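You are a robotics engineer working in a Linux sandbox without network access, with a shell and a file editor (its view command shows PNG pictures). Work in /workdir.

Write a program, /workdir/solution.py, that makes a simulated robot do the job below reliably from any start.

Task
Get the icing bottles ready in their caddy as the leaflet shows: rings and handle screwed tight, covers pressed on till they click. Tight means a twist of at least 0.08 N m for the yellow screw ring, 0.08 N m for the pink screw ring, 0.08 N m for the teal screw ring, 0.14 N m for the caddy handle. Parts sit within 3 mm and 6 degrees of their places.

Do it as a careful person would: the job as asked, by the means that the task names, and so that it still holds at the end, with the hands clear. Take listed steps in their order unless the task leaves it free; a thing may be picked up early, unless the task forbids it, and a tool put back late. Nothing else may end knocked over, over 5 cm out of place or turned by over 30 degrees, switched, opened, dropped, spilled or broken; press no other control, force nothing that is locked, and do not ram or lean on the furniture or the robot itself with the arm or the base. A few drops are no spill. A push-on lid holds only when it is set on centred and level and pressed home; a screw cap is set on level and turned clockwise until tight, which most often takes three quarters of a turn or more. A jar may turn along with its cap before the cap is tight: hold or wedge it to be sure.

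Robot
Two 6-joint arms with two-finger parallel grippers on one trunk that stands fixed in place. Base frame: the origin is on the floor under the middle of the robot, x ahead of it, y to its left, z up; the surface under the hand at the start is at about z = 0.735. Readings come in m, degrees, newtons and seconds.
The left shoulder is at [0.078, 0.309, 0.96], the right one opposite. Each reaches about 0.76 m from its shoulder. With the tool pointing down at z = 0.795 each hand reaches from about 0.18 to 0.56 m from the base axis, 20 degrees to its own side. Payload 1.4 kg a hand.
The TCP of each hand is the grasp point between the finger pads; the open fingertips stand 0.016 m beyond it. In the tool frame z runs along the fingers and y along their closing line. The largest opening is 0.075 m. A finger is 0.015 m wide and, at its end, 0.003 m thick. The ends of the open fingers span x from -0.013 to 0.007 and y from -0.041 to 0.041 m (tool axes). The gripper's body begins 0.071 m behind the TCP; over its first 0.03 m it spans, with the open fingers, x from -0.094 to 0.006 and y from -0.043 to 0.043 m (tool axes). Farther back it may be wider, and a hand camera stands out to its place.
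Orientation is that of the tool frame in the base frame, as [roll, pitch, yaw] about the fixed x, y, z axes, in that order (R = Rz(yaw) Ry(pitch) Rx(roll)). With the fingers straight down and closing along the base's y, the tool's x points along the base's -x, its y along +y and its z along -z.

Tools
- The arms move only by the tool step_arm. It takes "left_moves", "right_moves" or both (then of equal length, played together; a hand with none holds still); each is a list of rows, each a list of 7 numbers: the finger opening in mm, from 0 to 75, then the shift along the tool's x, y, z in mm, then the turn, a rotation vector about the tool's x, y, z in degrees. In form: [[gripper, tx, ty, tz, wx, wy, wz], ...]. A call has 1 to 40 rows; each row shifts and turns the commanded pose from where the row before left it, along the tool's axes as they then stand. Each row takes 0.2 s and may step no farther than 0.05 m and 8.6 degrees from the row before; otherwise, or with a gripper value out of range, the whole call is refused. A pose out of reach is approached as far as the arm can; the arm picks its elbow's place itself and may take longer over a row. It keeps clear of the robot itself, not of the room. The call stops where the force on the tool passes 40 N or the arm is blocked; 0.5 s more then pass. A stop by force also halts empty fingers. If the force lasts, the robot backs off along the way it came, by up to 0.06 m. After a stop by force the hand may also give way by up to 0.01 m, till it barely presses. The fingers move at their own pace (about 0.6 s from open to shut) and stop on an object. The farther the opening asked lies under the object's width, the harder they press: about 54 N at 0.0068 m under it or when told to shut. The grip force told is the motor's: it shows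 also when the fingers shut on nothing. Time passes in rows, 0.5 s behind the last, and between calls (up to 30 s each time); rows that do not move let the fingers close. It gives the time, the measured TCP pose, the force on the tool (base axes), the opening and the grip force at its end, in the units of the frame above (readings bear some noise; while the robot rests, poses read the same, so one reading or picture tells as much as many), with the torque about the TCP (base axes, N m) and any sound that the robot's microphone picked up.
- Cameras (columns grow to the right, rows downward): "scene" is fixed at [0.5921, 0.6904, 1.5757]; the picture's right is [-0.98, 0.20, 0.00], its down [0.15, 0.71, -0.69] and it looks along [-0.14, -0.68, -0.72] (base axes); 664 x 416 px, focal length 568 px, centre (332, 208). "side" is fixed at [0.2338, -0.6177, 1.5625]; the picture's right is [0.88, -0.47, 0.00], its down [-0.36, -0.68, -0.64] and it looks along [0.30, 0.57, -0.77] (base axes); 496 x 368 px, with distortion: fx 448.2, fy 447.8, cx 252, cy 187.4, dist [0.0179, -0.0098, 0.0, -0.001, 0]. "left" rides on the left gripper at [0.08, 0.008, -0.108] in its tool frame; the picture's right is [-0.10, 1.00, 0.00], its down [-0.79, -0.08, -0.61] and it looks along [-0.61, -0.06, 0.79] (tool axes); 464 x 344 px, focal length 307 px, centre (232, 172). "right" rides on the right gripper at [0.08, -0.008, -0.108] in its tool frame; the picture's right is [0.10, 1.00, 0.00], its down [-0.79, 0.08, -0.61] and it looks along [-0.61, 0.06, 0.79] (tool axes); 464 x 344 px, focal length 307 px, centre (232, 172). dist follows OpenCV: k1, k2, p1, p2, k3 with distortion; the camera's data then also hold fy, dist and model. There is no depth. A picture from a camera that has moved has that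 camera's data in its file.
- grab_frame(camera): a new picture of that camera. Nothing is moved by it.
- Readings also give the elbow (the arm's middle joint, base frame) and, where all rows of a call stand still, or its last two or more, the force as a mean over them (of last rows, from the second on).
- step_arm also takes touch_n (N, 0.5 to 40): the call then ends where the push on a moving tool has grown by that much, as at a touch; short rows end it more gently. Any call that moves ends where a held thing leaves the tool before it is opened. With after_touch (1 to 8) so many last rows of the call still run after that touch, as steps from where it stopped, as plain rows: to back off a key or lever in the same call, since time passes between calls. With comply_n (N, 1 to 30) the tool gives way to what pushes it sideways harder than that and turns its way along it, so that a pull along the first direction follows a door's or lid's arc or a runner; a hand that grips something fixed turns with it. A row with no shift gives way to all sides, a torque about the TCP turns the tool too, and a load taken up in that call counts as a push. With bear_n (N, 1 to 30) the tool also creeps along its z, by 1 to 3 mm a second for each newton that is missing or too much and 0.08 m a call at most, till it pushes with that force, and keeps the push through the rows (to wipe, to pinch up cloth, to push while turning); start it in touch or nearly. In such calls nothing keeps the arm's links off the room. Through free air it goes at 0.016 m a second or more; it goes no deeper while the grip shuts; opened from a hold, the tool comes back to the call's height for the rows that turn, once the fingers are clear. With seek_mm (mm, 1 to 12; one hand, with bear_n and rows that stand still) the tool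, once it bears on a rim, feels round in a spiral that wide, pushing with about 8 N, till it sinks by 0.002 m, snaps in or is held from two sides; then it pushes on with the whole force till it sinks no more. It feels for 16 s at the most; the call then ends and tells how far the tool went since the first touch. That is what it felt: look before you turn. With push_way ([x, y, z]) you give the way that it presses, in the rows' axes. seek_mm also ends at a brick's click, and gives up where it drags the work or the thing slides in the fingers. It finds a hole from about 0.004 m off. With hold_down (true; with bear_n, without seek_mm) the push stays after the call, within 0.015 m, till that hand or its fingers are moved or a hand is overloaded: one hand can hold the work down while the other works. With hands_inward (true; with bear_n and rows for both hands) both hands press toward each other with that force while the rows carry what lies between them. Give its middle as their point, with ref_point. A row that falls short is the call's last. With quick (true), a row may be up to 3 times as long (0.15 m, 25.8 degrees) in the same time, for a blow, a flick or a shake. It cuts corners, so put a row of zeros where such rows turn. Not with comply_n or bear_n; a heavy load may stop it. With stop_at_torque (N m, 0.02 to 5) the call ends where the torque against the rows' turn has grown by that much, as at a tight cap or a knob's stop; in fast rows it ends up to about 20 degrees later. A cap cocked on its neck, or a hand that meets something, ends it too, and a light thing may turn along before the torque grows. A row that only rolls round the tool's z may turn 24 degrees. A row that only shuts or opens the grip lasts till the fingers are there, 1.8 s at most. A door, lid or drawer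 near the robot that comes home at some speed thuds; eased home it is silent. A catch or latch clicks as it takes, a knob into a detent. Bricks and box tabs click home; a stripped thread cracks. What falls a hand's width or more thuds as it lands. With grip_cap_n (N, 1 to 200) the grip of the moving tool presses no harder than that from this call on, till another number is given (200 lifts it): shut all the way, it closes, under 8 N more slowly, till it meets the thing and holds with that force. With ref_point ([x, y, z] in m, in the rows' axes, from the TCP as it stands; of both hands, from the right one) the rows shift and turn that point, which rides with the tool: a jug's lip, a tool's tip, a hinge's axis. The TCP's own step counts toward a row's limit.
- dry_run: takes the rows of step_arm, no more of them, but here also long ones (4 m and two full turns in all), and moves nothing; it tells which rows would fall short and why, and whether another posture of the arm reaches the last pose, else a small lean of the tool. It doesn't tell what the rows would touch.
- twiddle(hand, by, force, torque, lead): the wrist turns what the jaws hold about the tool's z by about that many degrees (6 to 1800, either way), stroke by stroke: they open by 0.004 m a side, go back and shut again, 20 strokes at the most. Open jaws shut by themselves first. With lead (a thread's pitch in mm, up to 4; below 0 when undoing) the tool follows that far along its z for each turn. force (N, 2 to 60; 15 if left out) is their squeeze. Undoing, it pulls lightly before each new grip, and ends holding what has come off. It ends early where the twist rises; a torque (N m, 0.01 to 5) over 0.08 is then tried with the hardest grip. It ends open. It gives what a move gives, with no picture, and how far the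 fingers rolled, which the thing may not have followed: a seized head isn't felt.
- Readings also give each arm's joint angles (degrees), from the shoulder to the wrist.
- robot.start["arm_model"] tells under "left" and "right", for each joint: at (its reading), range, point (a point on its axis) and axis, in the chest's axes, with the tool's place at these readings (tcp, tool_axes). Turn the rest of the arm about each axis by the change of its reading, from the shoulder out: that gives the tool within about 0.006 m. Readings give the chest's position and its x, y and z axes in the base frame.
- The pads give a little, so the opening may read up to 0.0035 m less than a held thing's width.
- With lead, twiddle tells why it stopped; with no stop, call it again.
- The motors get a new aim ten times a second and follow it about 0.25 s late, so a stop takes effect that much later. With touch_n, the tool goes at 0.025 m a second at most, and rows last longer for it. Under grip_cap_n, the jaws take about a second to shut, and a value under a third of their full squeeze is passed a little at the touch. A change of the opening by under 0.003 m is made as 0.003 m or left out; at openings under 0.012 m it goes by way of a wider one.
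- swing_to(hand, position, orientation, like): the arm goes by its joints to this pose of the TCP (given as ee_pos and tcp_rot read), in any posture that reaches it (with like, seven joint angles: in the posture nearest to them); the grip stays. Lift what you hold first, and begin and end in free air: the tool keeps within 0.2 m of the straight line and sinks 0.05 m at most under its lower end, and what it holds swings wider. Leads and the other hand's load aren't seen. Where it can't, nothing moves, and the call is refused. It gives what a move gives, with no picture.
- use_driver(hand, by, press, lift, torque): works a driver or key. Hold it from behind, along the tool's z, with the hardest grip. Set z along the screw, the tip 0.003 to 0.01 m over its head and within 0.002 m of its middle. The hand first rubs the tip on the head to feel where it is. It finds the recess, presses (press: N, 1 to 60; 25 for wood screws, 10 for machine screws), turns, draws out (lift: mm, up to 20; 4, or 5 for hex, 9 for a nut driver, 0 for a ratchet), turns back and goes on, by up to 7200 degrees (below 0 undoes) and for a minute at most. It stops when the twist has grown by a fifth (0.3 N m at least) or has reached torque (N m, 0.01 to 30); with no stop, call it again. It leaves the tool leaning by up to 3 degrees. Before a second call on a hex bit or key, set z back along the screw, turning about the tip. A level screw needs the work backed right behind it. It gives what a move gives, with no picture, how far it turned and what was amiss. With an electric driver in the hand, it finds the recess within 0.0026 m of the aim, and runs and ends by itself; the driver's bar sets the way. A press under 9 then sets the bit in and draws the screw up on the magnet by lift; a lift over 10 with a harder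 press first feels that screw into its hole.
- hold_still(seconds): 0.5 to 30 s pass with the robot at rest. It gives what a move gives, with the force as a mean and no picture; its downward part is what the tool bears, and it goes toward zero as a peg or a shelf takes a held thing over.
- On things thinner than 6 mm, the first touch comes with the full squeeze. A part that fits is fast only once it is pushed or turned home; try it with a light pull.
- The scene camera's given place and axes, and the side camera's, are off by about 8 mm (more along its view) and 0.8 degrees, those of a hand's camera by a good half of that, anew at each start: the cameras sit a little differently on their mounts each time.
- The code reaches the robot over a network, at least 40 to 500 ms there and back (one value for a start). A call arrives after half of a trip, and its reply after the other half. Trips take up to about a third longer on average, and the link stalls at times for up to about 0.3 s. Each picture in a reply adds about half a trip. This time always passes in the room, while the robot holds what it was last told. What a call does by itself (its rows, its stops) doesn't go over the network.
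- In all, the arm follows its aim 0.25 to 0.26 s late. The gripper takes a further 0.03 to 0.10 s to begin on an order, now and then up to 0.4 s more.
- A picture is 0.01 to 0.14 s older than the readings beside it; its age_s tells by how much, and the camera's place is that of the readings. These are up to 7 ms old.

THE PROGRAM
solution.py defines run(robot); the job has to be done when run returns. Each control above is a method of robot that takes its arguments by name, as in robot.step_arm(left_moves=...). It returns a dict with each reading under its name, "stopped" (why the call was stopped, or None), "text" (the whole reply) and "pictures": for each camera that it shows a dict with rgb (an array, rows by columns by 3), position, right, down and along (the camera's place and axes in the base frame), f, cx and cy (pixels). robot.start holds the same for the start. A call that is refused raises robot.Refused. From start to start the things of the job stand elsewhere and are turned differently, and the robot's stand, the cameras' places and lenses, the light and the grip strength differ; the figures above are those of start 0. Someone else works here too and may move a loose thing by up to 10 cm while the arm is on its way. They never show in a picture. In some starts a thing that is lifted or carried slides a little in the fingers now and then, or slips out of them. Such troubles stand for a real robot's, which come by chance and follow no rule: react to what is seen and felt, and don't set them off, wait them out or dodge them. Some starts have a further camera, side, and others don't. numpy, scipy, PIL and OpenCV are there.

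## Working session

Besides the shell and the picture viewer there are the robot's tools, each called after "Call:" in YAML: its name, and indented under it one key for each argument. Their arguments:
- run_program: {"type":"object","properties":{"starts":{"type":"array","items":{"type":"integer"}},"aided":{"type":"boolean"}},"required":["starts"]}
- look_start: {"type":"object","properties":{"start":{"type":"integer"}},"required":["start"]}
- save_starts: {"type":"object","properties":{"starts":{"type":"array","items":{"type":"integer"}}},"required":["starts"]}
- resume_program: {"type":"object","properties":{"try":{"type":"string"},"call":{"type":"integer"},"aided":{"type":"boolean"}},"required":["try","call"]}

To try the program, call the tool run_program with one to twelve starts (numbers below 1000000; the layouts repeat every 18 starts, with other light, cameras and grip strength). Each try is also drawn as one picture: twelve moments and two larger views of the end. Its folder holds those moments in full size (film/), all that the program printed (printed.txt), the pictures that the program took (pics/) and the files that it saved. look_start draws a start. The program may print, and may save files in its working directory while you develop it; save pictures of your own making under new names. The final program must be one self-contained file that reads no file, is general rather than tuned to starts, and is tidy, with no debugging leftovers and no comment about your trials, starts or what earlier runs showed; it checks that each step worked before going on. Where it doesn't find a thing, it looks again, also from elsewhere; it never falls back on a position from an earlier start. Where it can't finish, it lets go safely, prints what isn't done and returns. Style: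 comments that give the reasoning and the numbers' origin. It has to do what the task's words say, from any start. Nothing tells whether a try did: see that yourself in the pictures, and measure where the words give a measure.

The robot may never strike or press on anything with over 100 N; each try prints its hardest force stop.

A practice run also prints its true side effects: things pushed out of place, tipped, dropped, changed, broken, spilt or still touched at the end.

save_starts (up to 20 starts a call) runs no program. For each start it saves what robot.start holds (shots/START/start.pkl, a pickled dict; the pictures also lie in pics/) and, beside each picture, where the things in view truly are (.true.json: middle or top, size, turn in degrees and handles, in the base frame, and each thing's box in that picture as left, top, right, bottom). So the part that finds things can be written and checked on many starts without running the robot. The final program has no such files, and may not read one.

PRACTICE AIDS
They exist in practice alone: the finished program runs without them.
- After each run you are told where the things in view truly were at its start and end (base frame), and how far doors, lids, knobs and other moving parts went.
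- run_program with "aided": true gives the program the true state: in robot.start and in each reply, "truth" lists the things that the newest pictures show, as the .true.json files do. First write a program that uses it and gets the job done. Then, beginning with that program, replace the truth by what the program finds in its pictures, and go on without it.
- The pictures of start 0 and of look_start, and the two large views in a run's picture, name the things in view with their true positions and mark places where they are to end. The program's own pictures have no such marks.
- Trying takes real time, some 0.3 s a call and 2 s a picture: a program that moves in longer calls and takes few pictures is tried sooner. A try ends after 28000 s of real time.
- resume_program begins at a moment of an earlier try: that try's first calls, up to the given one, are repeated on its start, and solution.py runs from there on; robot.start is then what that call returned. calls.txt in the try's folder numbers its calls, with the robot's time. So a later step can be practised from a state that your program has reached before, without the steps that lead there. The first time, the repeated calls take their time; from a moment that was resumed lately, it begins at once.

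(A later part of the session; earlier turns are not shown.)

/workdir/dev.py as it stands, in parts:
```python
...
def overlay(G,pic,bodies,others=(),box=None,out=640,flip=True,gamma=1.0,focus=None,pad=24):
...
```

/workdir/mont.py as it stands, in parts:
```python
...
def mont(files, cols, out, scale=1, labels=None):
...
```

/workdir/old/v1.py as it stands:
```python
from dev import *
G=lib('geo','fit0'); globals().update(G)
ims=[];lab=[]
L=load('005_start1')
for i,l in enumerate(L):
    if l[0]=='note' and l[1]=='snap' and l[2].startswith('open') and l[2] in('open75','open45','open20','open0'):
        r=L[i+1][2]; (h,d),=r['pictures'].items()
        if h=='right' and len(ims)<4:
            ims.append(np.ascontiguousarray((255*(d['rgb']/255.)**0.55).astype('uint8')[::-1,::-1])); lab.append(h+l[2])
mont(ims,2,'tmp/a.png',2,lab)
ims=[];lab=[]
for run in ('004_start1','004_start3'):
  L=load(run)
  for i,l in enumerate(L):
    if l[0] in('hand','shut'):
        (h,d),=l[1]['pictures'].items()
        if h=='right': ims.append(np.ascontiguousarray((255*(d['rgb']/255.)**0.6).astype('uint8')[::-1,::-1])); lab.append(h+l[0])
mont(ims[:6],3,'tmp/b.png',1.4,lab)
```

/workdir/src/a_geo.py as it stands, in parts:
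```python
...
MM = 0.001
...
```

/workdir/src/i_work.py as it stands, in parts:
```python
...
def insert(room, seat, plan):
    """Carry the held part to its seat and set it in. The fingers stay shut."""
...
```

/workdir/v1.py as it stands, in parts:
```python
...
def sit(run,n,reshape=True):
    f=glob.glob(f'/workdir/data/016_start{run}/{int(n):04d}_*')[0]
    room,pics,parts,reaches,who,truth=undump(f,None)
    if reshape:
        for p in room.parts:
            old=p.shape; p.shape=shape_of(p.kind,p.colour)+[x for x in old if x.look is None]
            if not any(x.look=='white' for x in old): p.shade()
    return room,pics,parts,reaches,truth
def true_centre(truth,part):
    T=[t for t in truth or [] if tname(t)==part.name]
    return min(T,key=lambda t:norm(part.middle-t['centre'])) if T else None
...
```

```bash
cd /workdir; cat src/i_work.py
```

```text
# ---------------------------------------------------------------- looking at the work

class Lost(Trouble):
    """A part isn't where it was believed to be."""

    def __init__(self, part):
        super().__init__(f"the {part.name} is not where it was")
        self.part = part


# An outline that is in its right place is mostly borne out by 0.25 to 0.7; on the bare table by under 0.1.
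BORNE_OUT, REFUTED = 0.17, 0.09


def examine(room, pictures, parts, reaches=(12, 8, 5, 3, 2)):
    """Fit parts to pictures. Returns for each how well its outline is borne out, 0 to 1; 0.2 if it is out of sight."""
    pairs = [(pic, part) for part in parts for pic in pictures]
    support = fit(pairs, room.parts + [arm.tool for arm in room.arms], reaches)
    say_fit(room, pairs, support)
    points = np.reshape([(s.sum(), len(s)) for s in support], (len(parts), -1, 2)).sum(1)
    return dict(zip(parts, (points[:, 0] + 2) / (points[:, 1] + 10)))


def watch(room, arm, target, postures):
    """Bring the other hand's camera to where it sees a point from the side, clear of the arm in the given postures."""
    other = room.other(arm)
    other.opening = FULL_OPENING
    q, eyes = room.views(other, target, 120, np.arange(0.18, 0.56, 0.03))
    moves = 0.4 * np.abs(q - other.q).max(1) + 0.7
    seen = apply(inv(other.T @ other.camera.local), target)
    if other.width > 0.07 and (np.abs(seen[:2] * 307 - np.array([0, -45]) * seen[Z]) < np.array([45, 45]) * seen[Z]).all():
        q, eyes, moves = np.vstack([q, other.q]), np.vstack([eyes, apply(other.T, other.camera.local[:3, 3])]), np.r_[moves, 0]
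    distance, way = norm(eyes - target), unit(eyes - target)
    line = np.concatenate([target + way[:, None] * np.arange(0.035, 0.2, 0.012)[:, None], np.zeros((len(q), 14, 1))], 2)
    hand = np.vstack([arm_balls(arm.chain, arm.q), carried(arm.T, finger_balls(arm.width))])
    free = np.minimum(gap_to_posts(line, room.posts()), gap_between(line, hand))
    own = unit(apply(arm.T, arm.camera.local[:3, 3]) - target)
    cost = distance / 0.1 + 3 * (way @ own) ** 2 + 6 * (way[:, Z] - 0.4) ** 2 + 4 * ramp(-free, -0.02, 0.005) + moves
    busy = bulk_of(arm, postures).reshape(-1, 4)
    for k in np.argsort(cost)[:1500]:
        balls = bulk_of(other, q[k])
        if (norm(balls[:, None, :3] - busy[:, :3]) - balls[:, 3:] - busy[:, 3]).min() > ARM_GAP:
            legs = room.route(other, q[k]) if moves[k] else []
            if all(room.apart(other, leg) for leg in legs):
                say('  watch d %.2f angle %.0f elev %.0f free %.0f cost %.1f' % (distance[k], np.arccos(way[k] @ own) / DEG, np.arcsin(way[k, Z]) / DEG, free[k] / MM, cost[k]), len(legs))
                return room.follow(other, legs)
    raise Trouble("the other hand found no place to watch from")


def look_at_seat(room, seat, reaches=(12, 8, 5, 3, 2)):
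    """Fit a part that is at or over its seat, and what bears the seat, to both hands' pictures."""
    caddy = room.parts[0]
    caddy.parent.expect((1, 1, 0.2), (0, 0, 0.6))
    return examine(room, [arm.snap() for arm in room.arms], [seat.part, caddy] + seat.stack, reaches)


def borne_by(part, base):
    """Whether a part is the base or sits on it, directly or by way of others."""
    return part is base or isinstance(part, Frame) and borne_by(part.parent, base)


def find_again(room, part):
    """Look for a part near where it last was, then all over the table, in any way that it may rest."""
    last = part.middle
    riders = [other for other in room.parts if borne_by(other, part)]
    others = [other for other in room.parts if other not in riders and all(other is not arm.load for arm in room.arms)]
    # Until it is found it may stand anywhere within the 10 cm by which things get moved.
    room.doubts = [(*last[:2], *last[:2], 0.1 + part.width / 2, top_of(riders))]
    pictures = []
    for low, high, count in ((last - 0.13, last + 0.13, 4), (last - 0.16, last + 0.16, 4), ((0.2, -0.5), (0.79, 0.51), 14)):
        pictures += look_over(room, cells_in(low, high, 0.03), count, [pic.eye for pic in pictures])
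        with held_fast(pic.frame.parent for pic in pictures):
            found = candidates(pictures, part.kind, part.colour, others, range(len(RESTS[part.kind])))
        say('  find', part.name, [('%.2f' % s, p.rest, p.middle / MM) for s, p in found[:3]], tstr(room.arms[0].robot, part))
        # What the map has as a fixture isn't it, and a find far off has to be a clear one.
        found = [(score - 0.15 * ramp(norm(find.middle - last), 0.15, 0.3), find) for score, find in found
                 if part.kind == "brush" or gap_to_posts(np.r_[find.middle[:2], TABLE_Z, 0][None], room.fixtures) > 0]
        score, find = max(found, key=lambda entry: entry[0], default=(0, None))
        if score > ENOUGH[part.kind]:
            room.doubts, part.fresh = [], True
            return part.lay(find.parent.local, find.rest)
    raise Trouble(f"the {part.name} was not found again")


# ---------------------------------------------------------------- taking and leaving parts

# A cover is pressed home by friction, and the handle is carried by its end, so these get the hardest grip (N).
SQUEEZE = {"bottle": 30, "nozzle": 30, "ring": 25, "cover": 50, "handle": 50, "brush": 30}


def above(arm, T, distance):
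    return raised(arm.chain, arm.chain.ik(T), T[Z, 3] + distance)


def rise(arm, distance):
    path = raised(arm.chain, arm.q, arm.T[Z, 3] + distance)
    return len(path) > 1 and arm.drive(paced(arm.chain, path, 0.5))


def top_of(parts):
    return max(post[5] for part in parts for post in part.posts)


def reach_for(room, arm, part, tool, width, stack=()):
    """Bring the open fingers round a part from above, correcting the aim by pictures. Returns the aim in the part's frame."""
    hold = inv(part.T) @ tool
    arm.opening = width + 2 * FINGER_GAP
    path = above(arm, tool, top_of([part, *stack]) - tool[Z, 3] + 0.03)
    room.make_way(arm, path)
    room.travel(arm, path[-1])
    part.shade()
    for first in (True, False):
        if part.rest is not None:
            part.parent.expect((2, 2, 0.3), part.parent.sigma[3:] / DEG)
        support = examine(room, [arm.snap()], [part, *stack], (12, 8, 5, 3, 2) if first else (6, 4, 2))[part]
        # What was found only just now, or sits in the caddy, gets the benefit of the doubt.
        if support < (BORNE_OUT if first and part.rest is not None and not part.fresh else REFUTED):
            raise Lost(part)
        if first:
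            arm.go(shift(0, 0, 8 * MM) @ part.T @ hold, 0.4, learn=True)
    part.fresh = False
    arm.line_up(part.T @ hold, PADS, 1.2 * MM)
    arm.drop(shift(0, 0, -MM) @ part.T @ hold, PADS)
    say('  at', (part.T @ hold - arm.T)[:3, 3] / MM, arm.force)
    return hold


def grip(arm, width, squeeze):
    """Shut the fingers, and tell whether they met something of this width. The pads give by up to 3.5 mm."""
    arm.set_fingers(0, grip_cap_n=squeeze)
    if squeeze > 24 or abs(arm.width - width + MM) > 2 * MM: say('  grip width %.1f of %.1f force %.1f' % (arm.width / MM, width / MM, arm.reply[arm.hand + '_grip_force']))
    return abs(arm.width - width + MM) < 3.5 * MM


def pick_up(room, seat, plan):
    arm, part = plan.arm, seat.part
    say('pick', part.name, arm.hand, 'lean %.0f cost %.1f rest %s' % (np.arccos(-plan.tool[Z, Z]) / DEG, plan.cost, plan.rest))
    hold = reach_for(room, arm, part, plan.tool, plan.width, seat.stack if part.rest is None else [])
    if not grip(arm, plan.width, SQUEEZE[part.kind]):
        raise Lost(part)
    # The pads centre the part and square it up; it keeps only its offset in their plane.
    pads = shift(*PADS)
    offset = step_of(inv(arm.T @ pads) @ part.T @ hold @ pads) * (1, 0, 1, 0, 1, 0)
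    part.attach(Frame(pads @ nudge(offset), arm.tool), inv(hold @ pads))
    arm.load, arm.load_width = part, arm.width
    rise(arm, 0.05)
    look_in_hand(room, arm)


def loosen(arm):
    """Let the next fit slide and swivel the held part between the pads, if it is still there."""
    if arm.width < arm.load_width - 5 * MM:
        raise Lost(arm.load)
    arm.load.parent.expect((2.5, 0.3, 2.5), (0.7, 4, 0.7))


def look_in_hand(room, arm):
    """Find how the held part sits between the pads. It may have slid, so a poor fit is tried again from farther off."""
    part, picture = arm.load, arm.snap()
    loosen(arm)
    best = examine(room, [picture], [part])[part], part.parent.local
    if best[0] < 0.25:
        start = part.parent.local
        for step in np.vstack([np.eye(6), -np.eye(6)])[[0, 2, 4, 6, 8, 10]] * np.repeat([5 * MM, 12 * DEG], 3):
            part.parent.local = start @ nudge(step)
            loosen(arm)
            best = max(best, (examine(room, [picture], [part])[part] - 0.05, part.parent.local), key=lambda entry: entry[0])
        part.parent.local = best[1]
    say('  in hand', step_of(inv(shift(*PADS)) @ part.parent.local) / U6, 'width %.1f' % (arm.width / MM), '%.2f' % best[0])


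def open_fingers(arm):
    arm.set_fingers(min(FULL_OPENING, arm.width + 2 * FINGER_GAP))


def withdraw(arm, parts):
    rise(arm, top_of(parts) - arm.T[Z, 3] + 0.035)


def put_down(room, arm, plan):
    part = arm.load
    room.travel(arm, above(arm, plan.tool, 0.018)[-1])
    look_in_hand(room, arm)
    goal = plan.then @ inv(arm.in_hand)
    arm.go([shift(0, 0, 6 * MM) @ goal, shift(0, 0, -3 * MM) @ goal], 0.15)
    say('  put down', step_of(part.T @ inv(plan.then))[3:] / DEG, (part.T - plan.then)[:3, 3] / MM, arm.force)
    lies = RESTS[part.kind][plan.rest][0][X, Z] > 0.5
    part.lay(shift(*part.T[:2, 3], TABLE_Z) @ turn(Z, bearing(part.T[:3, Z if lies else X])), plan.rest)
    arm.load = None
    open_fingers(arm)
    withdraw(arm, [part])
    if examine(room, [arm.snap()], [part])[part] < REFUTED:
        raise Lost(part)


def fetch(room, seat):
    """Take a part, by way of the table if need be, until it is held in a way that suits its seat."""
    for _ in range(10):
        plan = Plan(room, seat.part, seat)
        if not plan.arm.load:
            pick_up(room, seat, plan)
        elif plan.rest is None:
            return plan
        else:
            put_down(room, plan.arm, plan)
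    raise Trouble(f"the {seat.part.name} could not be turned into a fitting grip")


# ---------------------------------------------------------------- setting a part into its seat

# The fits leave under 1 mm of play and have no chamfer, and the arm lands up to 3 mm off. So these parts go in tilted (deg),
# with the low edge of the foot (mm from the axis) set back (mm) from the wall that it will be slid against.
LEAD_IN = {"bottle": (9, 26.5, 4.5), "brush": (12, 5.5, 2.5), "nozzle": (10, 8.3, -2.2)}
# Where to aim (mm, ahead and to the left of the hand) on each try, in case the pictures are off in the same way each time.
AIMS = [(0, 0), (0, 0), (-1.5, 0), (1.5, 0), (0, 1.5), (0, -1.5)]


def lead_in(room, arm, seat, heading):
    """The tilted pose relative to the upright one, and the slide toward the wall, in the direction that suits the arm."""
    if seat.part.kind not in LEAD_IN:
        return np.eye(4), np.eye(4)
    tilt, edge, back = LEAD_IN[seat.part.kind]
    # A bottle leads with a corner. Round parts tilt about the closing line, round which they are also least surely known.
    ways = turn(Z, np.arange(45, 360, 90) * DEG if seat.part.kind == "bottle" else heading + np.array([math.pi, 0]))
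    leads = ways @ shift((edge - back) * MM) @ turn(Y, tilt * DEG) @ shift(-edge * MM) @ inv(ways)
    tools = seat.T @ shift(0, 0, seat.rim) @ leads @ inv(arm.in_hand)
    costs = pose_costs(arm, tools, np.full(len(ways), arm.width), room.posts([seat.part] + seat.stack), 0.015)
    slides = ways @ shift(back * MM) @ inv(ways)
    # On meeting something a leaning hand gives way forward, which helps a slide that goes forward too.
    best = (costs - 300 * (inv(turn(Z, heading)) @ slides)[:, X, 3] * (seat.part.kind != "bottle")).argmin()
    say('  lead', best, costs)
    return leads[best], slides[best]


def hover(room, arm, seat, entry):
    """Set the held part just above the entry pose, as seen from two sides."""
    part, caddy = arm.load, room.parts[0]
    for last in (False, False, False, True):
        loosen(arm)
        support = look_at_seat(room, seat)
        if support[caddy] < REFUTED:
            raise Lost(caddy)
        if support[part] < BORNE_OUT:
            look_in_hand(room, arm)
        off = step_of(inv(entry.T) @ part.T)
        say('  over', off / U6, 'grip', part.parent.offset() / U6)
        if last or norm(off[:2]) < 3 * MM and 3 * MM < off[Z] < 12 * MM and norm(off[3:]) < 1.5 * DEG:
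            return
        arm.go(shift(0, 0, 7 * MM) @ entry.T @ inv(arm.in_hand), 0.3, learn=True)


def enter(room, arm, seat, aim, lead, slide):
    """Lower the part from where it hovers. Returns whether it got past the rim and down."""
    part, from_part = arm.load, inv(arm.in_hand)

    def tool(level, pose=np.eye(4)):
        return seat.T @ aim @ shift(0, 0, level) @ pose @ from_part

    if seat.depth > seat.rim:
        # The nozzle's cone leads the way.
        arm.go(tool(seat.rim + 6 * MM), 0.15, learn=True)
    elif part.kind != "bottle":
        foot = arm.in_hand[:3, 3]
        ok = arm.line_up(tool(seat.rim - MM, lead), foot, 0.5 * MM)
        arm.drop(tool(seat.rim - 3 * MM, lead), foot)
        say('  dropped', ok, step_of(inv(seat.T @ shift(0, 0, seat.rim) @ lead) @ part.T) / U6, arm.force, tstr(arm.robot, part, True))
    if part.kind in LEAD_IN:
        if part.kind == "bottle":
            arm.go([tool(seat.rim + 2 * MM, lead), tool(seat.rim - 4 * MM, lead)], 0.1)
        arm.go([tool(seat.rim - 5 * MM, slide @ slide @ lead), tool(max(seat.rim - 11 * MM, -MM), slide)], 0.15)
        say('  slid', step_of(inv(seat.T) @ part.T) / U6, arm.force, tstr(arm.robot, part, True))
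        if (part.T - seat.T)[Z, 3] > seat.rim - 1.5 * MM:
            return False
    arm.go(tool(-2 * MM), 0.1)
    arm.press(3)
    say('  entered', step_of(inv(seat.T) @ part.T) / U6, arm.force, tstr(arm.robot, part, True))
    loosen(arm)
    look_at_seat(room, seat, (6, 4, 2))
    off = step_of(inv(seat.T) @ part.T)
    say('  seen', off / U6)
    return off[Z] < {"ring": 6 * MM, "cover": 6 * MM}.get(part.kind, seat.rim * 0.55) and norm(off[:2]) < 4 * MM


def insert(room, seat, plan):
    """Carry the held part to its seat and set it in. The fingers stay shut."""
    arm, part = plan.arm, seat.part
    seat.local = seat.local @ turn(Z, bearing((inv(seat.T) @ plan.then)[:3, X]))
    heading = bearing((inv(seat.T) @ plan.tool)[:3, Y]) - math.pi / 2
    lead, slide = lead_in(room, arm, seat, heading)
    entry = Frame(shift(0, 0, seat.depth) @ lead, seat)
    path = np.vstack([above(arm, plan.tool, seat.depth + 0.06)[::2], above(arm, entry.T @ inv(arm.in_hand), 0.018)])
    room.make_way(arm, path)
    room.travel(arm, path[-1])
    watch(room, arm, apply(seat.T, UP * (seat.depth + 0.012)), path)
    for ahead, left in np.multiply(AIMS, MM):
        hover(room, arm, seat, entry)
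        if enter(room, arm, seat, turn(Z, heading) @ shift(ahead, left) @ turn(Z, -heading), lead, slide):
            part.attach(seat, np.eye(4), 0.6, (0.7, 0.7, 1.5 * (part.kind == "bottle")))
            arm.load, seat.turned, seat.fast = None, 0.0, not seat.thread and part.kind != "cover"
            return
        say('  NO ENTRY')
        rise(arm, (entry.T - part.T)[Z, 3] + 0.008)
    raise Trouble(f"the {part.name} did not go in")


# ---------------------------------------------------------------- screwing and pressing

# With this squeeze (N) the pads slip at about 0.3 N m: over twice what is asked, and under the 0.4 N m that turns the caddy.
TWIST_SQUEEZE = {"ring": 15, "handle": 22}
# A running thread reads as under 0.1 N m, one at its end as 0.2 to 0.35.
TIGHT = 0.16
# A cover clicks at 20 to 25 N.
PRESSES = (22, 26, 30, 34)


def about(part, angles):
    """Clockwise turns about the upright through a part's middle."""
    axis = shift(*part.middle)
    return axis @ turn(Z, -np.asarray(angles)) @ inv(axis)


def regrip(room, seat):
    """Put open fingers round a part in its seat, where the hand can turn it farthest with ease. Returns arm, hold and angle."""
    part = seat.part
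    along, width, pad = GRIPS[part.kind][0]
    headings, options = np.arange(180, -180, -5) * DEG, []
    posts, grip_point = room.posts([part] + seat.stack), apply(part.T, UP * along * MM)
    for arm in room.arms:
        for lean in np.arange(0, 61, 5) * DEG:
            tools = shift(*grip_point) @ leaning(headings, lean) @ shift(*np.multiply(pad, -MM))
            cost = pose_costs(arm, tools, np.full(len(tools), width * MM), posts, 0.02)
            for steps in (6, 10, 14, 18, 24, 30) if seat.thread else (1,):
                worst = np.lib.stride_tricks.sliding_window_view(cost, steps + 1).max(1)
                options.append((worst.min() + 30 / steps, arm, tools[worst.argmin()], steps * 5 * DEG))
    cost, arm, tool, angle = min(options, key=lambda option: option[0])
    say('  regrip', arm.hand, 'lean %.0f angle %.0f cost %.1f' % (np.arccos(-tool[Z, Z]) / DEG, angle / DEG, cost))
    if np.isinf(cost):
        raise Trouble(f"no way was found to grip the {part.name} in its place")
    room.make_way(arm, arm.chain.ik(about(part, np.linspace(0, angle, 8)) @ tool))
    return arm, reach_for(room, arm, part, tool, width * MM, seat.stack), angle


def stroke(arm, seat, angle):
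    """Turn the gripped part by an angle, or until it is tight. Near the thread's end it goes in short bits.

    Pads that slip on for over 60 degrees creep off the part, so two bits in a row against the stop are all it gets.
    """
    part, start, done, hard = seat.part, arm.T, 0.0, False
    while done < angle - DEG and not seat.fast:
        bit = min(angle - done, 20 * DEG if hard else max(20 * DEG, seat.thread - 40 * DEG - seat.turned))
        turns = about(part, np.linspace(done, done + bit, 2 + int(bit / (5 * DEG)))[1:])
        goals = shift(0, 0, (arm.T - start)[Z, 3]) @ turns @ start
        if not arm.go(goals, 0.8, bear=2):
            raise Trouble(f"turning the {part.name} was stopped: {arm.reply['stopped']}")
        done, seat.turned = done + bit, seat.turned + bit
        part.local = part.prior = shift(*part.local[:2, 3], -seat.travel * min(1, seat.turned / seat.thread))
        # The twist shows in the wrist's torque, and in how far the soft wrist trails: 0.15 N m a degree.
        trail = step_of(arm.T @ inv(goals[-1]))[5]
        twist = (arm.reply[arm.hand + "_wrist_torque"][Z] + 0.15 * trail / DEG) / 2
        say('   turn %.0f trail %.1f M %.2f twist %.2f' % (seat.turned / DEG, trail / DEG, arm.reply[arm.hand + "_wrist_torque"][Z], twist), (goals[-1] - arm.T)[:3, 3] / MM, tstr(arm.robot, part, True), tstr(arm.robot, seat.parent, True)[-17:], arm.reply.get('heard') or '')
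        seat.fast, hard = hard and twist > TIGHT, twist > TIGHT
    arm.drive([arm.q])
    return done


def screw(room, seat):
    part = seat.part
    arm, hold, angle = regrip(room, seat)
    give_up = max(seat.turned, seat.thread) + 400 * DEG
    while not seat.fast:
        if seat.turned > give_up or not grip(arm, GRIPS[part.kind][0][1] * MM, TWIST_SQUEEZE[part.kind]):
            raise Trouble(f"the {part.name} did not come tight")
        done = stroke(arm, seat, angle)
        open_fingers(arm)
        if not seat.fast:
            arm.go(about(part, np.linspace(done, 0, 16)[1:]) @ part.T @ hold, 1.0, learn=True)
    return arm


def press_home(arm, seat):
    """Press the gripped cover down, harder each time, until it clicks."""
    start = arm.T
    for force in PRESSES:
        arm.press(force)
        say('   press', force, (arm.T - start)[:3, 3] / MM, step_of(arm.T @ inv(start))[3:] / DEG, tstr(arm.robot, seat.part, True), arm.reply.get('heard'), arm.reply['stopped'])
        seat.fast = any(word in str(arm.reply.get("heard")) for word in ("snap", "click"))
        if seat.fast or arm.stopped:
            break
        arm.go(shift(0, 0, (arm.T - start)[Z, 3]) @ start, 0.1)
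```

```bash
cd /workdir; cat src/j_job.py src/spy.py src/go.py; cat v1.py; cat h1.py
```

```text
# ---------------------------------------------------------------- the job

def inspect(room, arm, seat):
    """Check from two sides that a part sits in its seat. One that only perches there is noted as loose, to be taken again."""
    part = seat.part
    watch(room, arm, part.middle, arm.q[None])
    meant, play = part.local, part.sigma
    part.expect(3, (4, 4, 4 * (part.kind == "bottle")))
    support = look_at_seat(room, seat)[part]
    off = step_of(inv(meant) @ part.local)
    say('  final', off / U6, '%.2f' % support, tstr(arm.robot, part, True))
    amiss = support < REFUTED or off[Z] > 4 * MM or norm(off[:2]) > 4 * MM or norm(off[3:]) > 9 * DEG
    if amiss and not seat.thread and part.kind != "cover":
        part.attach(Frame(part.T), np.eye(4), 1, (2, 2, 0))
        raise Lost(part) if support < REFUTED else Trouble(f"the {part.name} sits askew")
    part.local = part.prior = meant
    part.sigma = play
    if amiss and seat.thread:
        seat.fast = False
        raise Trouble(f"the {part.name} stopped short of its thread's end")


def mount(room, seat):
    """Put one part into its seat and make it fast, going on from however far that has got."""
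    part, arm = seat.part, None
    if not seat.filled:
        plan = fetch(room, seat)
        arm = plan.arm
        insert(room, seat, plan)
        if seat.thread:
            room.make_way(arm, arm.joints_for(about(part, np.linspace(0, FIRST_STROKE, 4)) @ arm.T))
            stroke(arm, seat, FIRST_STROKE)
        elif not seat.fast:
            press_home(arm, seat)
        open_fingers(arm)
        withdraw(arm, [part] + seat.stack)
    if not seat.fast:
        if seat.thread:
            arm = screw(room, seat)
        else:
            arm = regrip(room, seat)[0]
            if grip(arm, GRIPS[part.kind][0][1] * MM, SQUEEZE[part.kind]):
                press_home(arm, seat)
            open_fingers(arm)
        withdraw(arm, [part] + seat.stack)
    if not seat.fast:
        raise Trouble(f"the {part.name} did not click")
    inspect(room, arm or min(room.arms, key=lambda arm: norm(arm.T[:3, 3] - part.middle)), seat)


def recover(room, trouble):
    """After a trouble: see what the hands really hold, and find what has gone missing."""
    lost = [trouble.part] if isinstance(trouble, Lost) else []
    for arm in room.arms:
        if arm.load:
            arm.set_fingers(0)
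            if arm.width < arm.load_width - 5 * MM:
                part, arm.load = arm.load, None
                lost = [part.lay(shift(*part.middle[:2], TABLE_Z), 0)] + [other for other in lost if other is not part]
        if not arm.load and arm.opening == 0 and arm.width > 3 * MM:
            open_fingers(arm)
    for part in lost:
        if part.rest is not None or not isinstance(part.parent, Seat):
            find_again(room, part)


def persist(room, seat):
    """Mount a part, trying anew after each trouble."""
    trouble = None
    for _ in range(8):
        try:
            if trouble:
                recover(room, trouble)
            return mount(room, seat)
        except Trouble as new_trouble:
            trouble = new_trouble
            say('TROUBLE', trouble, [a.reply['stopped'] for a in room.arms], tstr(room.arms[0].robot, seat.part, True))
    raise trouble


def stand_down(room):
    """Set down what is still held, and take both hands clear of the work."""
    for arm in room.arms:
        try:
            room.travel(arm, room.home(arm))
        except Trouble as trouble:
            print(trouble)


def run(robot):
    room, seats = Room(robot), None
    try:
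        missing = survey(room)
        if missing:
            raise Trouble("not found: " + ", ".join(missing))
        seats = seats_in_order(room.parts)
        while seats:
            say_step(room, seats)
            persist(room, seats[0])
            seats.pop(0)
        print("Done: every part is in its place, screwed tight or clicked on.")
    except Trouble as trouble:
        print(f"Not done: {', '.join(seat.part.name for seat in seats) if seats else 'anything'}; {trouble}.")
    stand_down(room)
import pickle as _pk, traceback as _tb, time as _time, os as _os, sys as _sys, types as _ty
class Spy:
    """development only: logs every call"""
    def __init__(s,robot):
        s._r=robot; s.start=robot.start; s.Refused=robot.Refused; s._f=open('log.pkl','wb'); s.n=0; s.seen={}; s.last=robot.start; s.truth=robot.start.get('truth'); s._put('start',{},robot.start)
    def _put(s,name,k,r):
        r=dict(r); r['cpu']=_time.process_time(); r['n']=s.n
        if 'time_s' in r: s.last=r
        if r.get('truth') and name=='grab_frame': s.truth=r['truth']
        for t in r.get('truth') or []:
            if s.n<140: s.seen[t['name'],tuple(t['centre'])]=t
        if 'pictures' in r: r['pictures']={c:{a:b for a,b in d.items() if a!='rgb'} for c,d in r['pictures'].items()}
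        _pk.dump((name,k,r),s._f); s._f.flush()
    def note(s,tag,data=None): _pk.dump(('note',tag,data),s._f)
    def __getattr__(s,name):
        f=getattr(s._r,name)
        def call(**k):
            try: r=f(**k)
            except s.Refused as e:
                _pk.dump(('refused',name,(k,str(e))),s._f); raise
            s.n+=1; s._put(name,k,r); return r
        return call
class _P(_pk.Pickler):
    def persistent_id(s,o):
        if isinstance(o,type) and globals().get(o.__name__) is o: return o.__name__
        if type(o).__name__ in('Spy','Fake','Replay'): return 'robot'
    def reducer_override(s,o):
        if type(o).__name__=='Picture': return (_blank,(type(o),),dict(o.__dict__,maps={}))
        if globals().get(type(o).__name__) is type(o): return (_blank,(type(o),),o.__dict__)
        return NotImplemented
import copyreg as _cr
def _blank(c): return object.__new__(c)
class _P(_P):
    def persistent_id(s,o): return '_blank' if o is _blank else super().persistent_id(o)
def dump(o,f): _P(open(f,'wb')).dump(o)
def undump(f,robot=None):
    class U(_pk.Unpickler):
        def persistent_load(s,p): return robot if p=='robot' else globals()[p]
    return U(open(f,'rb')).load()
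_log=[None]
def say(*a):
    if _log[0] is None: _log[0]=open('say.txt','w')
    print(*a,file=_log[0],flush=True)
U6=np.repeat([MM,DEG],3); np.set_printoptions(precision=1,suppress=True,linewidth=200,floatmode='fixed')
_NAMES={'bottle caddy':'caddy','piping nozzle':'nozzle','nozzle cover':'cover','caddy handle':'handle','nozzle brush':'brush'}
def tname(t): return _NAMES.get(t['name'],t['name'].replace(' icing','').replace(' screw',''))
def true_of(robot,part,fresh=False):
    T=[t for t in (robot.last.get('truth') if fresh else robot.truth) or [] if tname(t)==part.name]
    return min(T,key=lambda t:norm(part.middle-t['centre'])) if T else None
def tstr(robot,part,fresh=False):
    t=true_of(robot,part,fresh)
    return '-' if t is None else '%s y%d t%d foot %.0f'%((part.middle-t['centre'])/MM,t['yaw'],t['tilt'],(t['foot_top_z'][0]-TABLE_Z)/MM)
_nfit=[0]
def say_fit(room,pairs,support):
    robot=room.arms[0].robot; pics=list(dict.fromkeys(p for p,_ in pairs)); parts=list(dict.fromkeys(b for _,b in pairs))
    say('   fit@%d'%robot.n,' '.join('%s %s'%(b.kind[:3],'/'.join('%.2f(%d)'%(s.mean() if len(s) else 0,len(s)) for (p,c),s in zip(pairs,support) if c is b)) for b in parts),'fix',*[p.frame.parent.local[:3,3]/MM for p in pics],'| err',tstr(robot,parts[0]))
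    _os.makedirs('fits',exist_ok=True)
    for k,pic in enumerate(pics):
        im=cv2.resize(pic.rgb,None,fx=2,fy=2,interpolation=cv2.INTER_CUBIC)
        for b in parts:
            P=outline(pic,b,room.parts+[a.tool for a in room.arms],3)[0]
            for p in pic.project(apply(b.T,P))[0]: cv2.circle(im,(int((p[0]*2+.5)*16),int((p[1]*2+.5)*16)),12,(255,0,0),-1,cv2.LINE_AA,4)
        cv2.imwrite('fits/%04d_%d.jpg'%(robot.n,k),im[::-1,::-1,::-1])
def say_step(room,seats):
    robot=room.arms[0].robot; i=14-len(seats); room.seats=seats
    if i==0: say('survey errors',*[tstr_all(robot,p) for p in room.parts])
    dump(room,'ck%02d_%d.pkl'%(i,robot.n)); say('== step',i,seats[0].part.name,'t %.0f'%robot.last['time_s'],'call',robot.n)
def tstr_all(robot,part):
    T=[t for t in robot.seen.values() if tname(t)==part.name]
    return '%.0f'%(min(norm((part.middle-t['centre'])[:2]) for t in T)/MM) if T else '-'
_run=run
def run(robot):
    try: _run(Spy(robot))
    except Exception as e: say(_tb.format_exc()); print(repr(e))
# v1.py run:n[:k] ... : overlays from dumped examine situations with the current source, after a fit
from dev import *
G=lib('spy'); globals().update({k:v for k,v in G.items() if not k.startswith('__') and k not in('load','runs')})
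G['say_fit']=lambda *a:None
np.set_printoptions(precision=1,suppress=True,linewidth=200,floatmode='fixed')
def sit(run,n,reshape=True):
    f=glob.glob(f'/workdir/data/016_start{run}/{int(n):04d}_*')[0]
    room,pics,parts,reaches,who,truth=undump(f,None)
    if reshape:
        for p in room.parts:
            old=p.shape; p.shape=shape_of(p.kind,p.colour)+[x for x in old if x.look is None]
            if not any(x.look=='white' for x in old): p.shade()
    return room,pics,parts,reaches,truth
def true_centre(truth,part):
    T=[t for t in truth or [] if tname(t)==part.name]
    return min(T,key=lambda t:norm(part.middle-t['centre'])) if T else None
if __name__=='__main__':
    ims=[];lab=[]
    for a in sys.argv[1:]:
        run,n=a.split(':'); room,pics,parts,reaches,truth=sit(run,n)
        s=examine(room,pics,parts,reaches); t=true_centre(truth,parts[0])
        for pic in pics:
            ims.append(overlay(G,pic,parts[:1],room.parts+[x.tool for x in room.arms],'auto',400,gamma=0.8)); lab.append('%s %.2f %s'%(a,s[parts[0]],(parts[0].middle-t['centre'])/MM if t else ''))
    mont(ims,4,'tmp/a.png',1,lab)
# replays a run with its own source version, dumping every examine() situation and the landing errors
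import sys,os,glob,pickle
from replay import *
run,src=sys.argv[1],sys.argv[2]
G={'__name__':'sol'}
for f in sorted(glob.glob(f'/workdir/{src}/[a-z]_*.py'))+[f'/workdir/{src}/spy.py']: exec(compile(open(f).read(),f,'exec'),G)
D=f'/workdir/data/{run}'; os.makedirs(D,exist_ok=True); os.chdir(D)
f=glob.glob(f'/workdir/runs/{run}/ck00_*')[0]; n=int(f.split('_')[-1][:-4])
robot=Replay(run,n); robot.seen={}; room=G['undump'](f,robot); robot.last=robot.L[n][2]
G['say_fit']=lambda *a:None; G['say']=lambda *a:None
import inspect
ex=G['examine']; last=[None]; moves=[]
def examine(room,pictures,parts,reaches=(12,8,5,3,2)):
    who=[x.function for x in inspect.stack()[1:4]]
    if last[0]!=robot.n:
        keep=room.finger_pairs; room.finger_pairs=None; ft=room.free_table; room.free_table=None
        G['dump']((room,pictures,parts,reaches,who,robot.truth),'%04d_%s_%s.pkl'%(robot.n,parts[0].kind,who[1] if who[0]=='look_at_seat' else who[0])); room.finger_pairs=keep; room.free_table=ft
    last[0]=robot.n
    return ex(room,pictures,parts,reaches)
G['examine']=examine
Arm=G['Arm']; drive=Arm.drive
def drive2(s,postures,bear=0.0,learn=False,**o):
    q0=s.q.copy(); lag=s.more_lag.copy(); load=s.load.kind if s.load else None; r=drive(s,postures,bear,learn,**o)
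    moves.append(dict(n=robot.n,hand=s.hand,who=[x.function for x in inspect.stack()[1:4]],q0=q0,goal=np.array(postures[-1]),path=np.array(postures),q=s.q.copy(),read=s.read.copy(),lag=lag,load=load,bear=np.max(bear),cmd=s.plain.ik(s.command),stopped=s.stopped,sure=s.sure,
        miss=(s.chain.fk(s.q)-s.chain.fk(np.array(postures[-1])))[:3,3],R=s.T[:3,:3]))
    return r
Arm.drive=drive2
seats=room.seats
try:
    while seats:
        G['persist'](room,seats[0]); seats.pop(0)
except (G['Trouble'],Replay.End) as e: print(run,'end',robot.n,len(robot.L),repr(e)[:80])
pickle.dump(moves,open('moves.pk','wb'))
```

```bash
cd /workdir; grep -l seek_mm -r old src *.py 2>/dev/null; cat dev.py crop.py replay.py fake.py r5.py | head -150; ls data/016_start4 | sed 's/^[0-9]*_//' | sort | uniq -c
```

```text
import pickle,sys,json,glob,os
os.environ.setdefault('OMP_NUM_THREADS','1')
import numpy as np, cv2
from PIL import Image
from mont import mont
np.set_printoptions(precision=3,suppress=True,linewidth=170)
def lib(*names):
    g={'__name__':'sol'}
    for f in sorted(glob.glob('/workdir/src/[a-z]_*.py'))+['/workdir/src/%s.py'%n for n in names]: exec(compile(open(f).read(),f,'exec'),g)
    return g
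def load(run):
    out=[]
    with open(f'/workdir/runs/{run}/log.pkl','rb') as f:
        try:
            while True: out.append(pickle.load(f))
        except (EOFError,pickle.UnpicklingError): pass
    files={}
    for p in sorted(glob.glob(f'/workdir/runs/{run}/pics/*.png'),key=lambda p:int(os.path.basename(p).split('_')[0])): files.setdefault(p.split('_')[-1][:-4],[]).append(p)
    for x in out:
        if x[0] not in('note','refused'):
            for c,d in x[2].get('pictures',{}).items():
                if files.get(c): d['file']=files[c].pop(0)
    return out
def with_rgb(run,r):
    r=dict(r); r['pictures']={c:dict(d,rgb=np.array(Image.open(d['file']).convert('RGB'))) for c,d in r.get('pictures',{}).items()}
    return r
def runs(n): return sorted((os.path.basename(p) for p in glob.glob('/workdir/runs/%03d_*'%n)),key=lambda s:int(s.split('start')[1]))
def overlay(G,pic,bodies,others=(),box=None,out=640,flip=True,gamma=1.0,focus=None,pad=24):
    pts=[];foc=[]; box=tuple(box) if isinstance(box,np.ndarray) else box
    for b in bodies:
        P,N,K=G['outline'](pic,b,others)
        if len(P):
            pts.append(pic.project(G['apply'](b.T,P))[0])
            if focus is None or b in focus: foc.append(pts[-1])
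    pts=np.vstack(pts) if pts else np.zeros((0,2))
    if box=='auto' and foc:
        foc=np.vstack(foc); lo,hi=foc.min(0),foc.max(0); m=(lo+hi)/2; w=max(hi-lo)+pad; box=(m[0]-w/2,m[1]-w/2,w,w)
    if box is None or box=='auto': box=(0,0,*pic.size)
    s=out/box[2]
    M=np.array([[s,0,-box[0]*s],[0,s,-box[1]*s]])
    im=cv2.warpAffine(np.ascontiguousarray((255*(pic.rgb/255.)**gamma).astype('uint8')),M,(out,int(box[3]*s)),flags=cv2.INTER_CUBIC)
    for p in pts:
        q=(p-box[:2])*s
        if np.abs(q).max()<5000: cv2.circle(im,(int(q[0]*16),int(q[1]*16)),12,(255,0,0),-1,cv2.LINE_AA,4)
    return np.ascontiguousarray(im[::-1,::-1]) if flip else im
from dev import *
def crop(run,name,w=200,out=390):
    im=np.array(Image.open(f'/workdir/runs/{run}/fits/{name}.jpg')).astype(int)
    m=(im[...,0]>200)&(im[...,1]<70)&(im[...,2]<70); y,x=np.nonzero(m)
    if not len(x): return np.zeros((out,out,3),'uint8')
    cx,cy=(x.min()+x.max())/2,(y.min()+y.max())/2; w=max(w,np.ptp(x)+40,np.ptp(y)+40); s=out/w
    return cv2.warpAffine(im.astype('uint8'),np.array([[s,0,-(cx-w/2)*s],[0,s,-(cy-w/2)*s]]),(out,out),flags=cv2.INTER_CUBIC)
if __name__=='__main__':
    A=[a.split(':') for a in sys.argv[1:]]
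    mont([crop(r,n if '_' in n else '%04d_0'%int(n)) for r,n in A],4,'/workdir/tmp/a.png',1,sys.argv[1:])
from fake import *
class Replay:
    """answers with a run's logged replies; strict=False lets the arguments differ"""
    class Refused(Exception): pass
    class End(BaseException): pass
    def __init__(s,run,skip=0):
        s.run=run; s.L=[x for x in load(run) if x[0]!='note']; s.start=s.last=with_rgb(run,s.L[0][2]); s.i=skip; s.truth=s.start.get('truth'); s.off=None
    @property
    def n(s): return s.i
    def note(s,*a): pass
    def __getattr__(s,name):
        if name.startswith('_'): raise AttributeError(name)
        def call(**k):
            s.i+=1
            if s.i>=len(s.L): raise s.End('log ends')
            n,a,r=s.L[s.i]
            if n=='refused': raise s.Refused(r[1])
            if n!=name or set(a)!=set(k): raise s.End(f'call {s.i}: {name} {list(k)} but logged {n} {list(a)}')
            if 'time_s' in r: s.last=r
            if name=='grab_frame' and r.get('truth'): s.truth=r['truth']
            return with_rgb(s.run,r)
        return call
"""a crude stand-in for the robot, to catch coding errors"""
from dev import *
class Fake:
    class Refused(Exception): pass
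    def __init__(s,G,start,room=None):
        s.G=G; s.start=pickle.load(open(f'/workdir/shots/{start}/start.pkl','rb'))
        s.r=dict(s.start); s.r.update(stopped=None,text=''); s.cmd={}; s.t=0; s.n=0; s.ch={'left':G['Chain'](-1),'right':G['Chain'](1)}; s.last=s.r
        for h in s.ch:
            T=G['shift'](*s.r[h+'_ee_pos']); T[:3,:3]=G['Rotation'].from_euler('xyz',s.r[h+'_tcp_rot'],degrees=True).as_matrix(); s.cmd[h]=T
        s.q={h:s.ch[h].ik(T) for h,T in s.cmd.items()}
    def adopt(s,room):
        for a in room.arms: s.cmd[a.hand]=a.command; s.q[a.hand]=a.read; s.upd(a.hand); a.robot=s; s.r[a.hand+'_width']=a.width
    def note(s,*a): pass
    def upd(s,h):
        G=s.G; t=G['weight_torques'](s.ch[h],s.q[h]); c=s.ch[h].ik(s.cmd[h])-G['BAND_MIDDLE'][0]-G['BAND_MIDDLE'][1]*t; assert np.isfinite(c).all(); B=(G['BAND'][0]+G['BAND'][1]*np.abs(t))*1.08
        s.q[h]=np.clip(s.q[h],c-B,c+B); T=s.ch[h].fk(s.q[h]); s.r[h+'_ee_pos']=T[:3,3]; s.r[h+'_tcp_rot']=G['Rotation'].from_matrix(T[:3,:3]).as_euler('xyz',degrees=True)
    def step_arm(s,**k):
        s.n+=1
        for h in s.cmd:
            for row in k.get(h+'_moves',[]):
                row=np.array(row); assert np.linalg.norm(row[1:4])<=50 and np.linalg.norm(row[4:])<=8.6,row
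                s.cmd[h]=s.cmd[h]@s.G['nudge'](np.r_[row[1:4]/1000,np.radians(row[4:])]); s.upd(h); s.r[h+'_width']=row[0]/1000; s.t+=0.2
        s.t+=0.7; s.r['time_s']=s.t; return dict(s.r)
    def swing_to(s,hand,position,orientation,like=None):
        T=s.G['shift'](*position); T[:3,:3]=s.G['Rotation'].from_euler('xyz',orientation,degrees=True).as_matrix(); s.cmd[hand]=T; s.upd(hand); return dict(s.r)
    def hold_still(s,seconds): s.t+=0.7; return dict(s.r)
    def grab_frame(s,camera): return dict(s.start)
if __name__=='__main__':
    G=lib('spy'); import time; globals().update({k:v for k,v in G.items() if not k.startswith('__')})
    t=time.time(); f=Fake(G,0); room=Room(f)
    for a in room.arms: a.swing(a.read)
    cells=cells_in((0.2, -0.5), (0.79, 0.51), 0.03); fp=[]
    pics=look_over(room,cells,18,finger_pictures=fp); print(f.n,f.t,time.time()-t,len(fp))
    n=sum((in_sight(p,cells,p.hiders)&(norm(cells-p.eye)<0.48)&((p.eye[2]-TABLE_Z)/norm(cells-p.eye)>0.55)).astype(int) for p in pics)
    for r in n.reshape(20,-1)[::-1]: print(''.join(str(min(k,9)) for k in r[::-1]))
    for a in room.arms: look_round(room,a,np.array([0.5,0.03,0.75]))
    print(f.n,f.t,time.time()-t)
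    a=room.arms[1]; room.margin=0.0; room.travel(a,a.chain.ik(shift(0.5,0,0.95)@leaning(0.6,0.6))); Gl=shift(0.002,0.001,-0.005)@a.T; pt=np.array([0,0,0.02]); n=f.n
    print(a.line_up(Gl,pt,0.3*MM),f.n-n,a.drop(Gl,pt),(apply(Gl,pt)-apply(a.T,pt))/MM)
from replay import *
G=lib('spy','go'); globals().update({k:v for k,v in G.items() if not k.startswith('__') and k not in('load','runs')})
os.chdir('/workdir/tmp'); f=Fake(G,0); f.truth=None; f.r['time_s']=0; f.seen={}
room,pics=undump('/workdir/runs/011_start%s/survey.pkl'%sys.argv[1],f); room.doubts=[]
room.parts=[Part(p.kind,p.colour).lay(p.parent.local,p.rest) for p in room.parts]; map_table(room,pics); f.adopt(room)
def examine(room,pictures,parts,reaches=None):
    pairs=[(p,b) for b in parts for p in pictures]; fit(pairs,room.parts,()); return {p:1 for p in parts}
G['examine']=examine
def grip(arm,width,sq): arm.set_fingers(width); return True
G['grip']=grip; f.r.update({h+'_grip_force':0 for h in('left','right')}); G['dump']=lambda *a:0; f.r['heard']='snap'
_stroke=G['stroke']
def stroke(arm,seat,angle):
    f.r[arm.hand+'_wrist_torque']=[0,0,0.5*(seat.turned>seat.thread)]; return _stroke(arm,seat,angle)
G['stroke']=stroke; G['Room']=lambda r:room; G['survey']=lambda r:[]
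G['_run'](f); print(f.t,f.n)
      3 bottle_enter.pkl
      9 bottle_hover.pkl
      3 bottle_inspect.pkl
      3 bottle_look_in_hand.pkl
      6 bottle_reach_for.pkl
      3 cover_enter.pkl
      6 cover_hover.pkl
      3 cover_inspect.pkl
      9 cover_look_in_hand.pkl
      3 cover_put_down.pkl
     12 cover_reach_for.pkl
      1 handle_enter.pkl
      2 handle_hover.pkl
      3 handle_look_in_hand.pkl
      1 handle_put_down.pkl
     13 handle_reach_for.pkl
      1 moves.pk
      3 nozzle_enter.pkl
      9 nozzle_hover.pkl
      3 nozzle_inspect.pkl
      3 nozzle_look_in_hand.pkl
      6 nozzle_reach_for.pkl
      3 ring_enter.pkl
      9 ring_hover.pkl
      3 ring_inspect.pkl
      3 ring_look_in_hand.pkl
     12 ring_reach_for.pkl
```

```bash
cd /workdir; for s in 0 1 3 4 5 6 7 8 9 10 11 12; do echo "start $s: $(ls data/016_start$s | grep -E 'handle' | sed 's/_handle_/ /; s/.pkl//; s/reach_for/r/; s/look_in_hand/l/; s/hover/h/; s/enter/e/; s/inspect/i/; s/put_down/p/' | head -22 | tr -d ' ' | tr '\n' ' ')"; done; python3 - <<'E'
import pickle,glob
import sys; sys.path.insert(0,'/workdir')
from v1 import *
room,pics,parts,reaches,truth=sit(4,int(sorted(glob.glob('data/016_start4/*handle_hover*'))[0].split('/')[-1][:4]))
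print([t for t in truth if 'handle' in t['name'] or 'caddy' in t['name']])
E
```

```text
start 0: 
start 1: 
start 3: 0789r 0791r 0796l 0803l 0807p 0822r 0824r 0829l 0837h 0840h 0851e 0854h 0857h 0868e 0871h 0874h 0877h 0884e 0887h 0890h 0896e 0899h 
start 4: 1002r 1004r 1009l 1012l 1016p 1020r 1022r 1027l 1035h 1038h 1048e 1058r 1060r 1078r 1083r 1088r 1093r 1098r 1103r 1108r 
start 5: 
start 6: 0816r 0818r 0825l 0832h 0835h 0841e 0852r 0854r 0923i 
start 7: 
start 8: 0881r 0883r 0888l 0896h 0899h 0905e 0915r 0917r 0937r 0945r 0951r 0956r 0962r 0967r 0973r 
start 9: 
start 10: 0849r 0851r 0856l 0863h 0866h 0877e 0891r 0896r 0902r 0908r 0913r 0918r 0923r 0928r 
start 11: 0943r 0945r 0950l 0959h 0962h 0972e 0975h 0978h 0987e 0990h 0993h 0999e 1002h 1005h 1013e 1016h 1019h 1022h 1033e 1036h 1039h 1046e 
start 12: 
[{'name': 'bottle caddy', 'centre': [0.594, -0.001, 0.756], 'size': [0.188, 0.191, 0.042], 'yaw': -93.0, 'tilt': 0, 'foot_top_z': [0.735, 0.777]}, {'name': 'caddy handle', 'centre': [0.595, -0.004, 0.876], 'size': [0.03, 0.03, 0.163], 'yaw': -171.0, 'tilt': 4, 'foot_top_z': [0.794, 0.959]}]
```

```bash
cd /workdir; cat > v2.py <<'E'
# v2.py run:n ... : full pictures at the dumped state (before fit), part + caddy
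from v1 import *
ims=[];lab=[]
for a in sys.argv[1:]:
    run,n=a.split(':'); room,pics,parts,reaches,truth=sit(run,n)
    t=true_centre(truth,parts[0]); c=true_centre(truth,room.parts[0])
    for pic in pics:
        ims.append(overlay(G,pic,parts[:1],room.parts+[x.tool for x in room.arms],None,464,gamma=0.8)); lab.append('%s %s t%d'%(a,(parts[0].middle-t['centre']-(room.parts[0].middle-c['centre'])*(1,1,0))/MM if t and c else '',t['tilt'] if t else -1))
mont(ims,4,'tmp/a.png',1,lab)
E
python3 v2.py 4:1035 8:896 10:863 11:959 3:837 6:832
```

```text
(no output)
```

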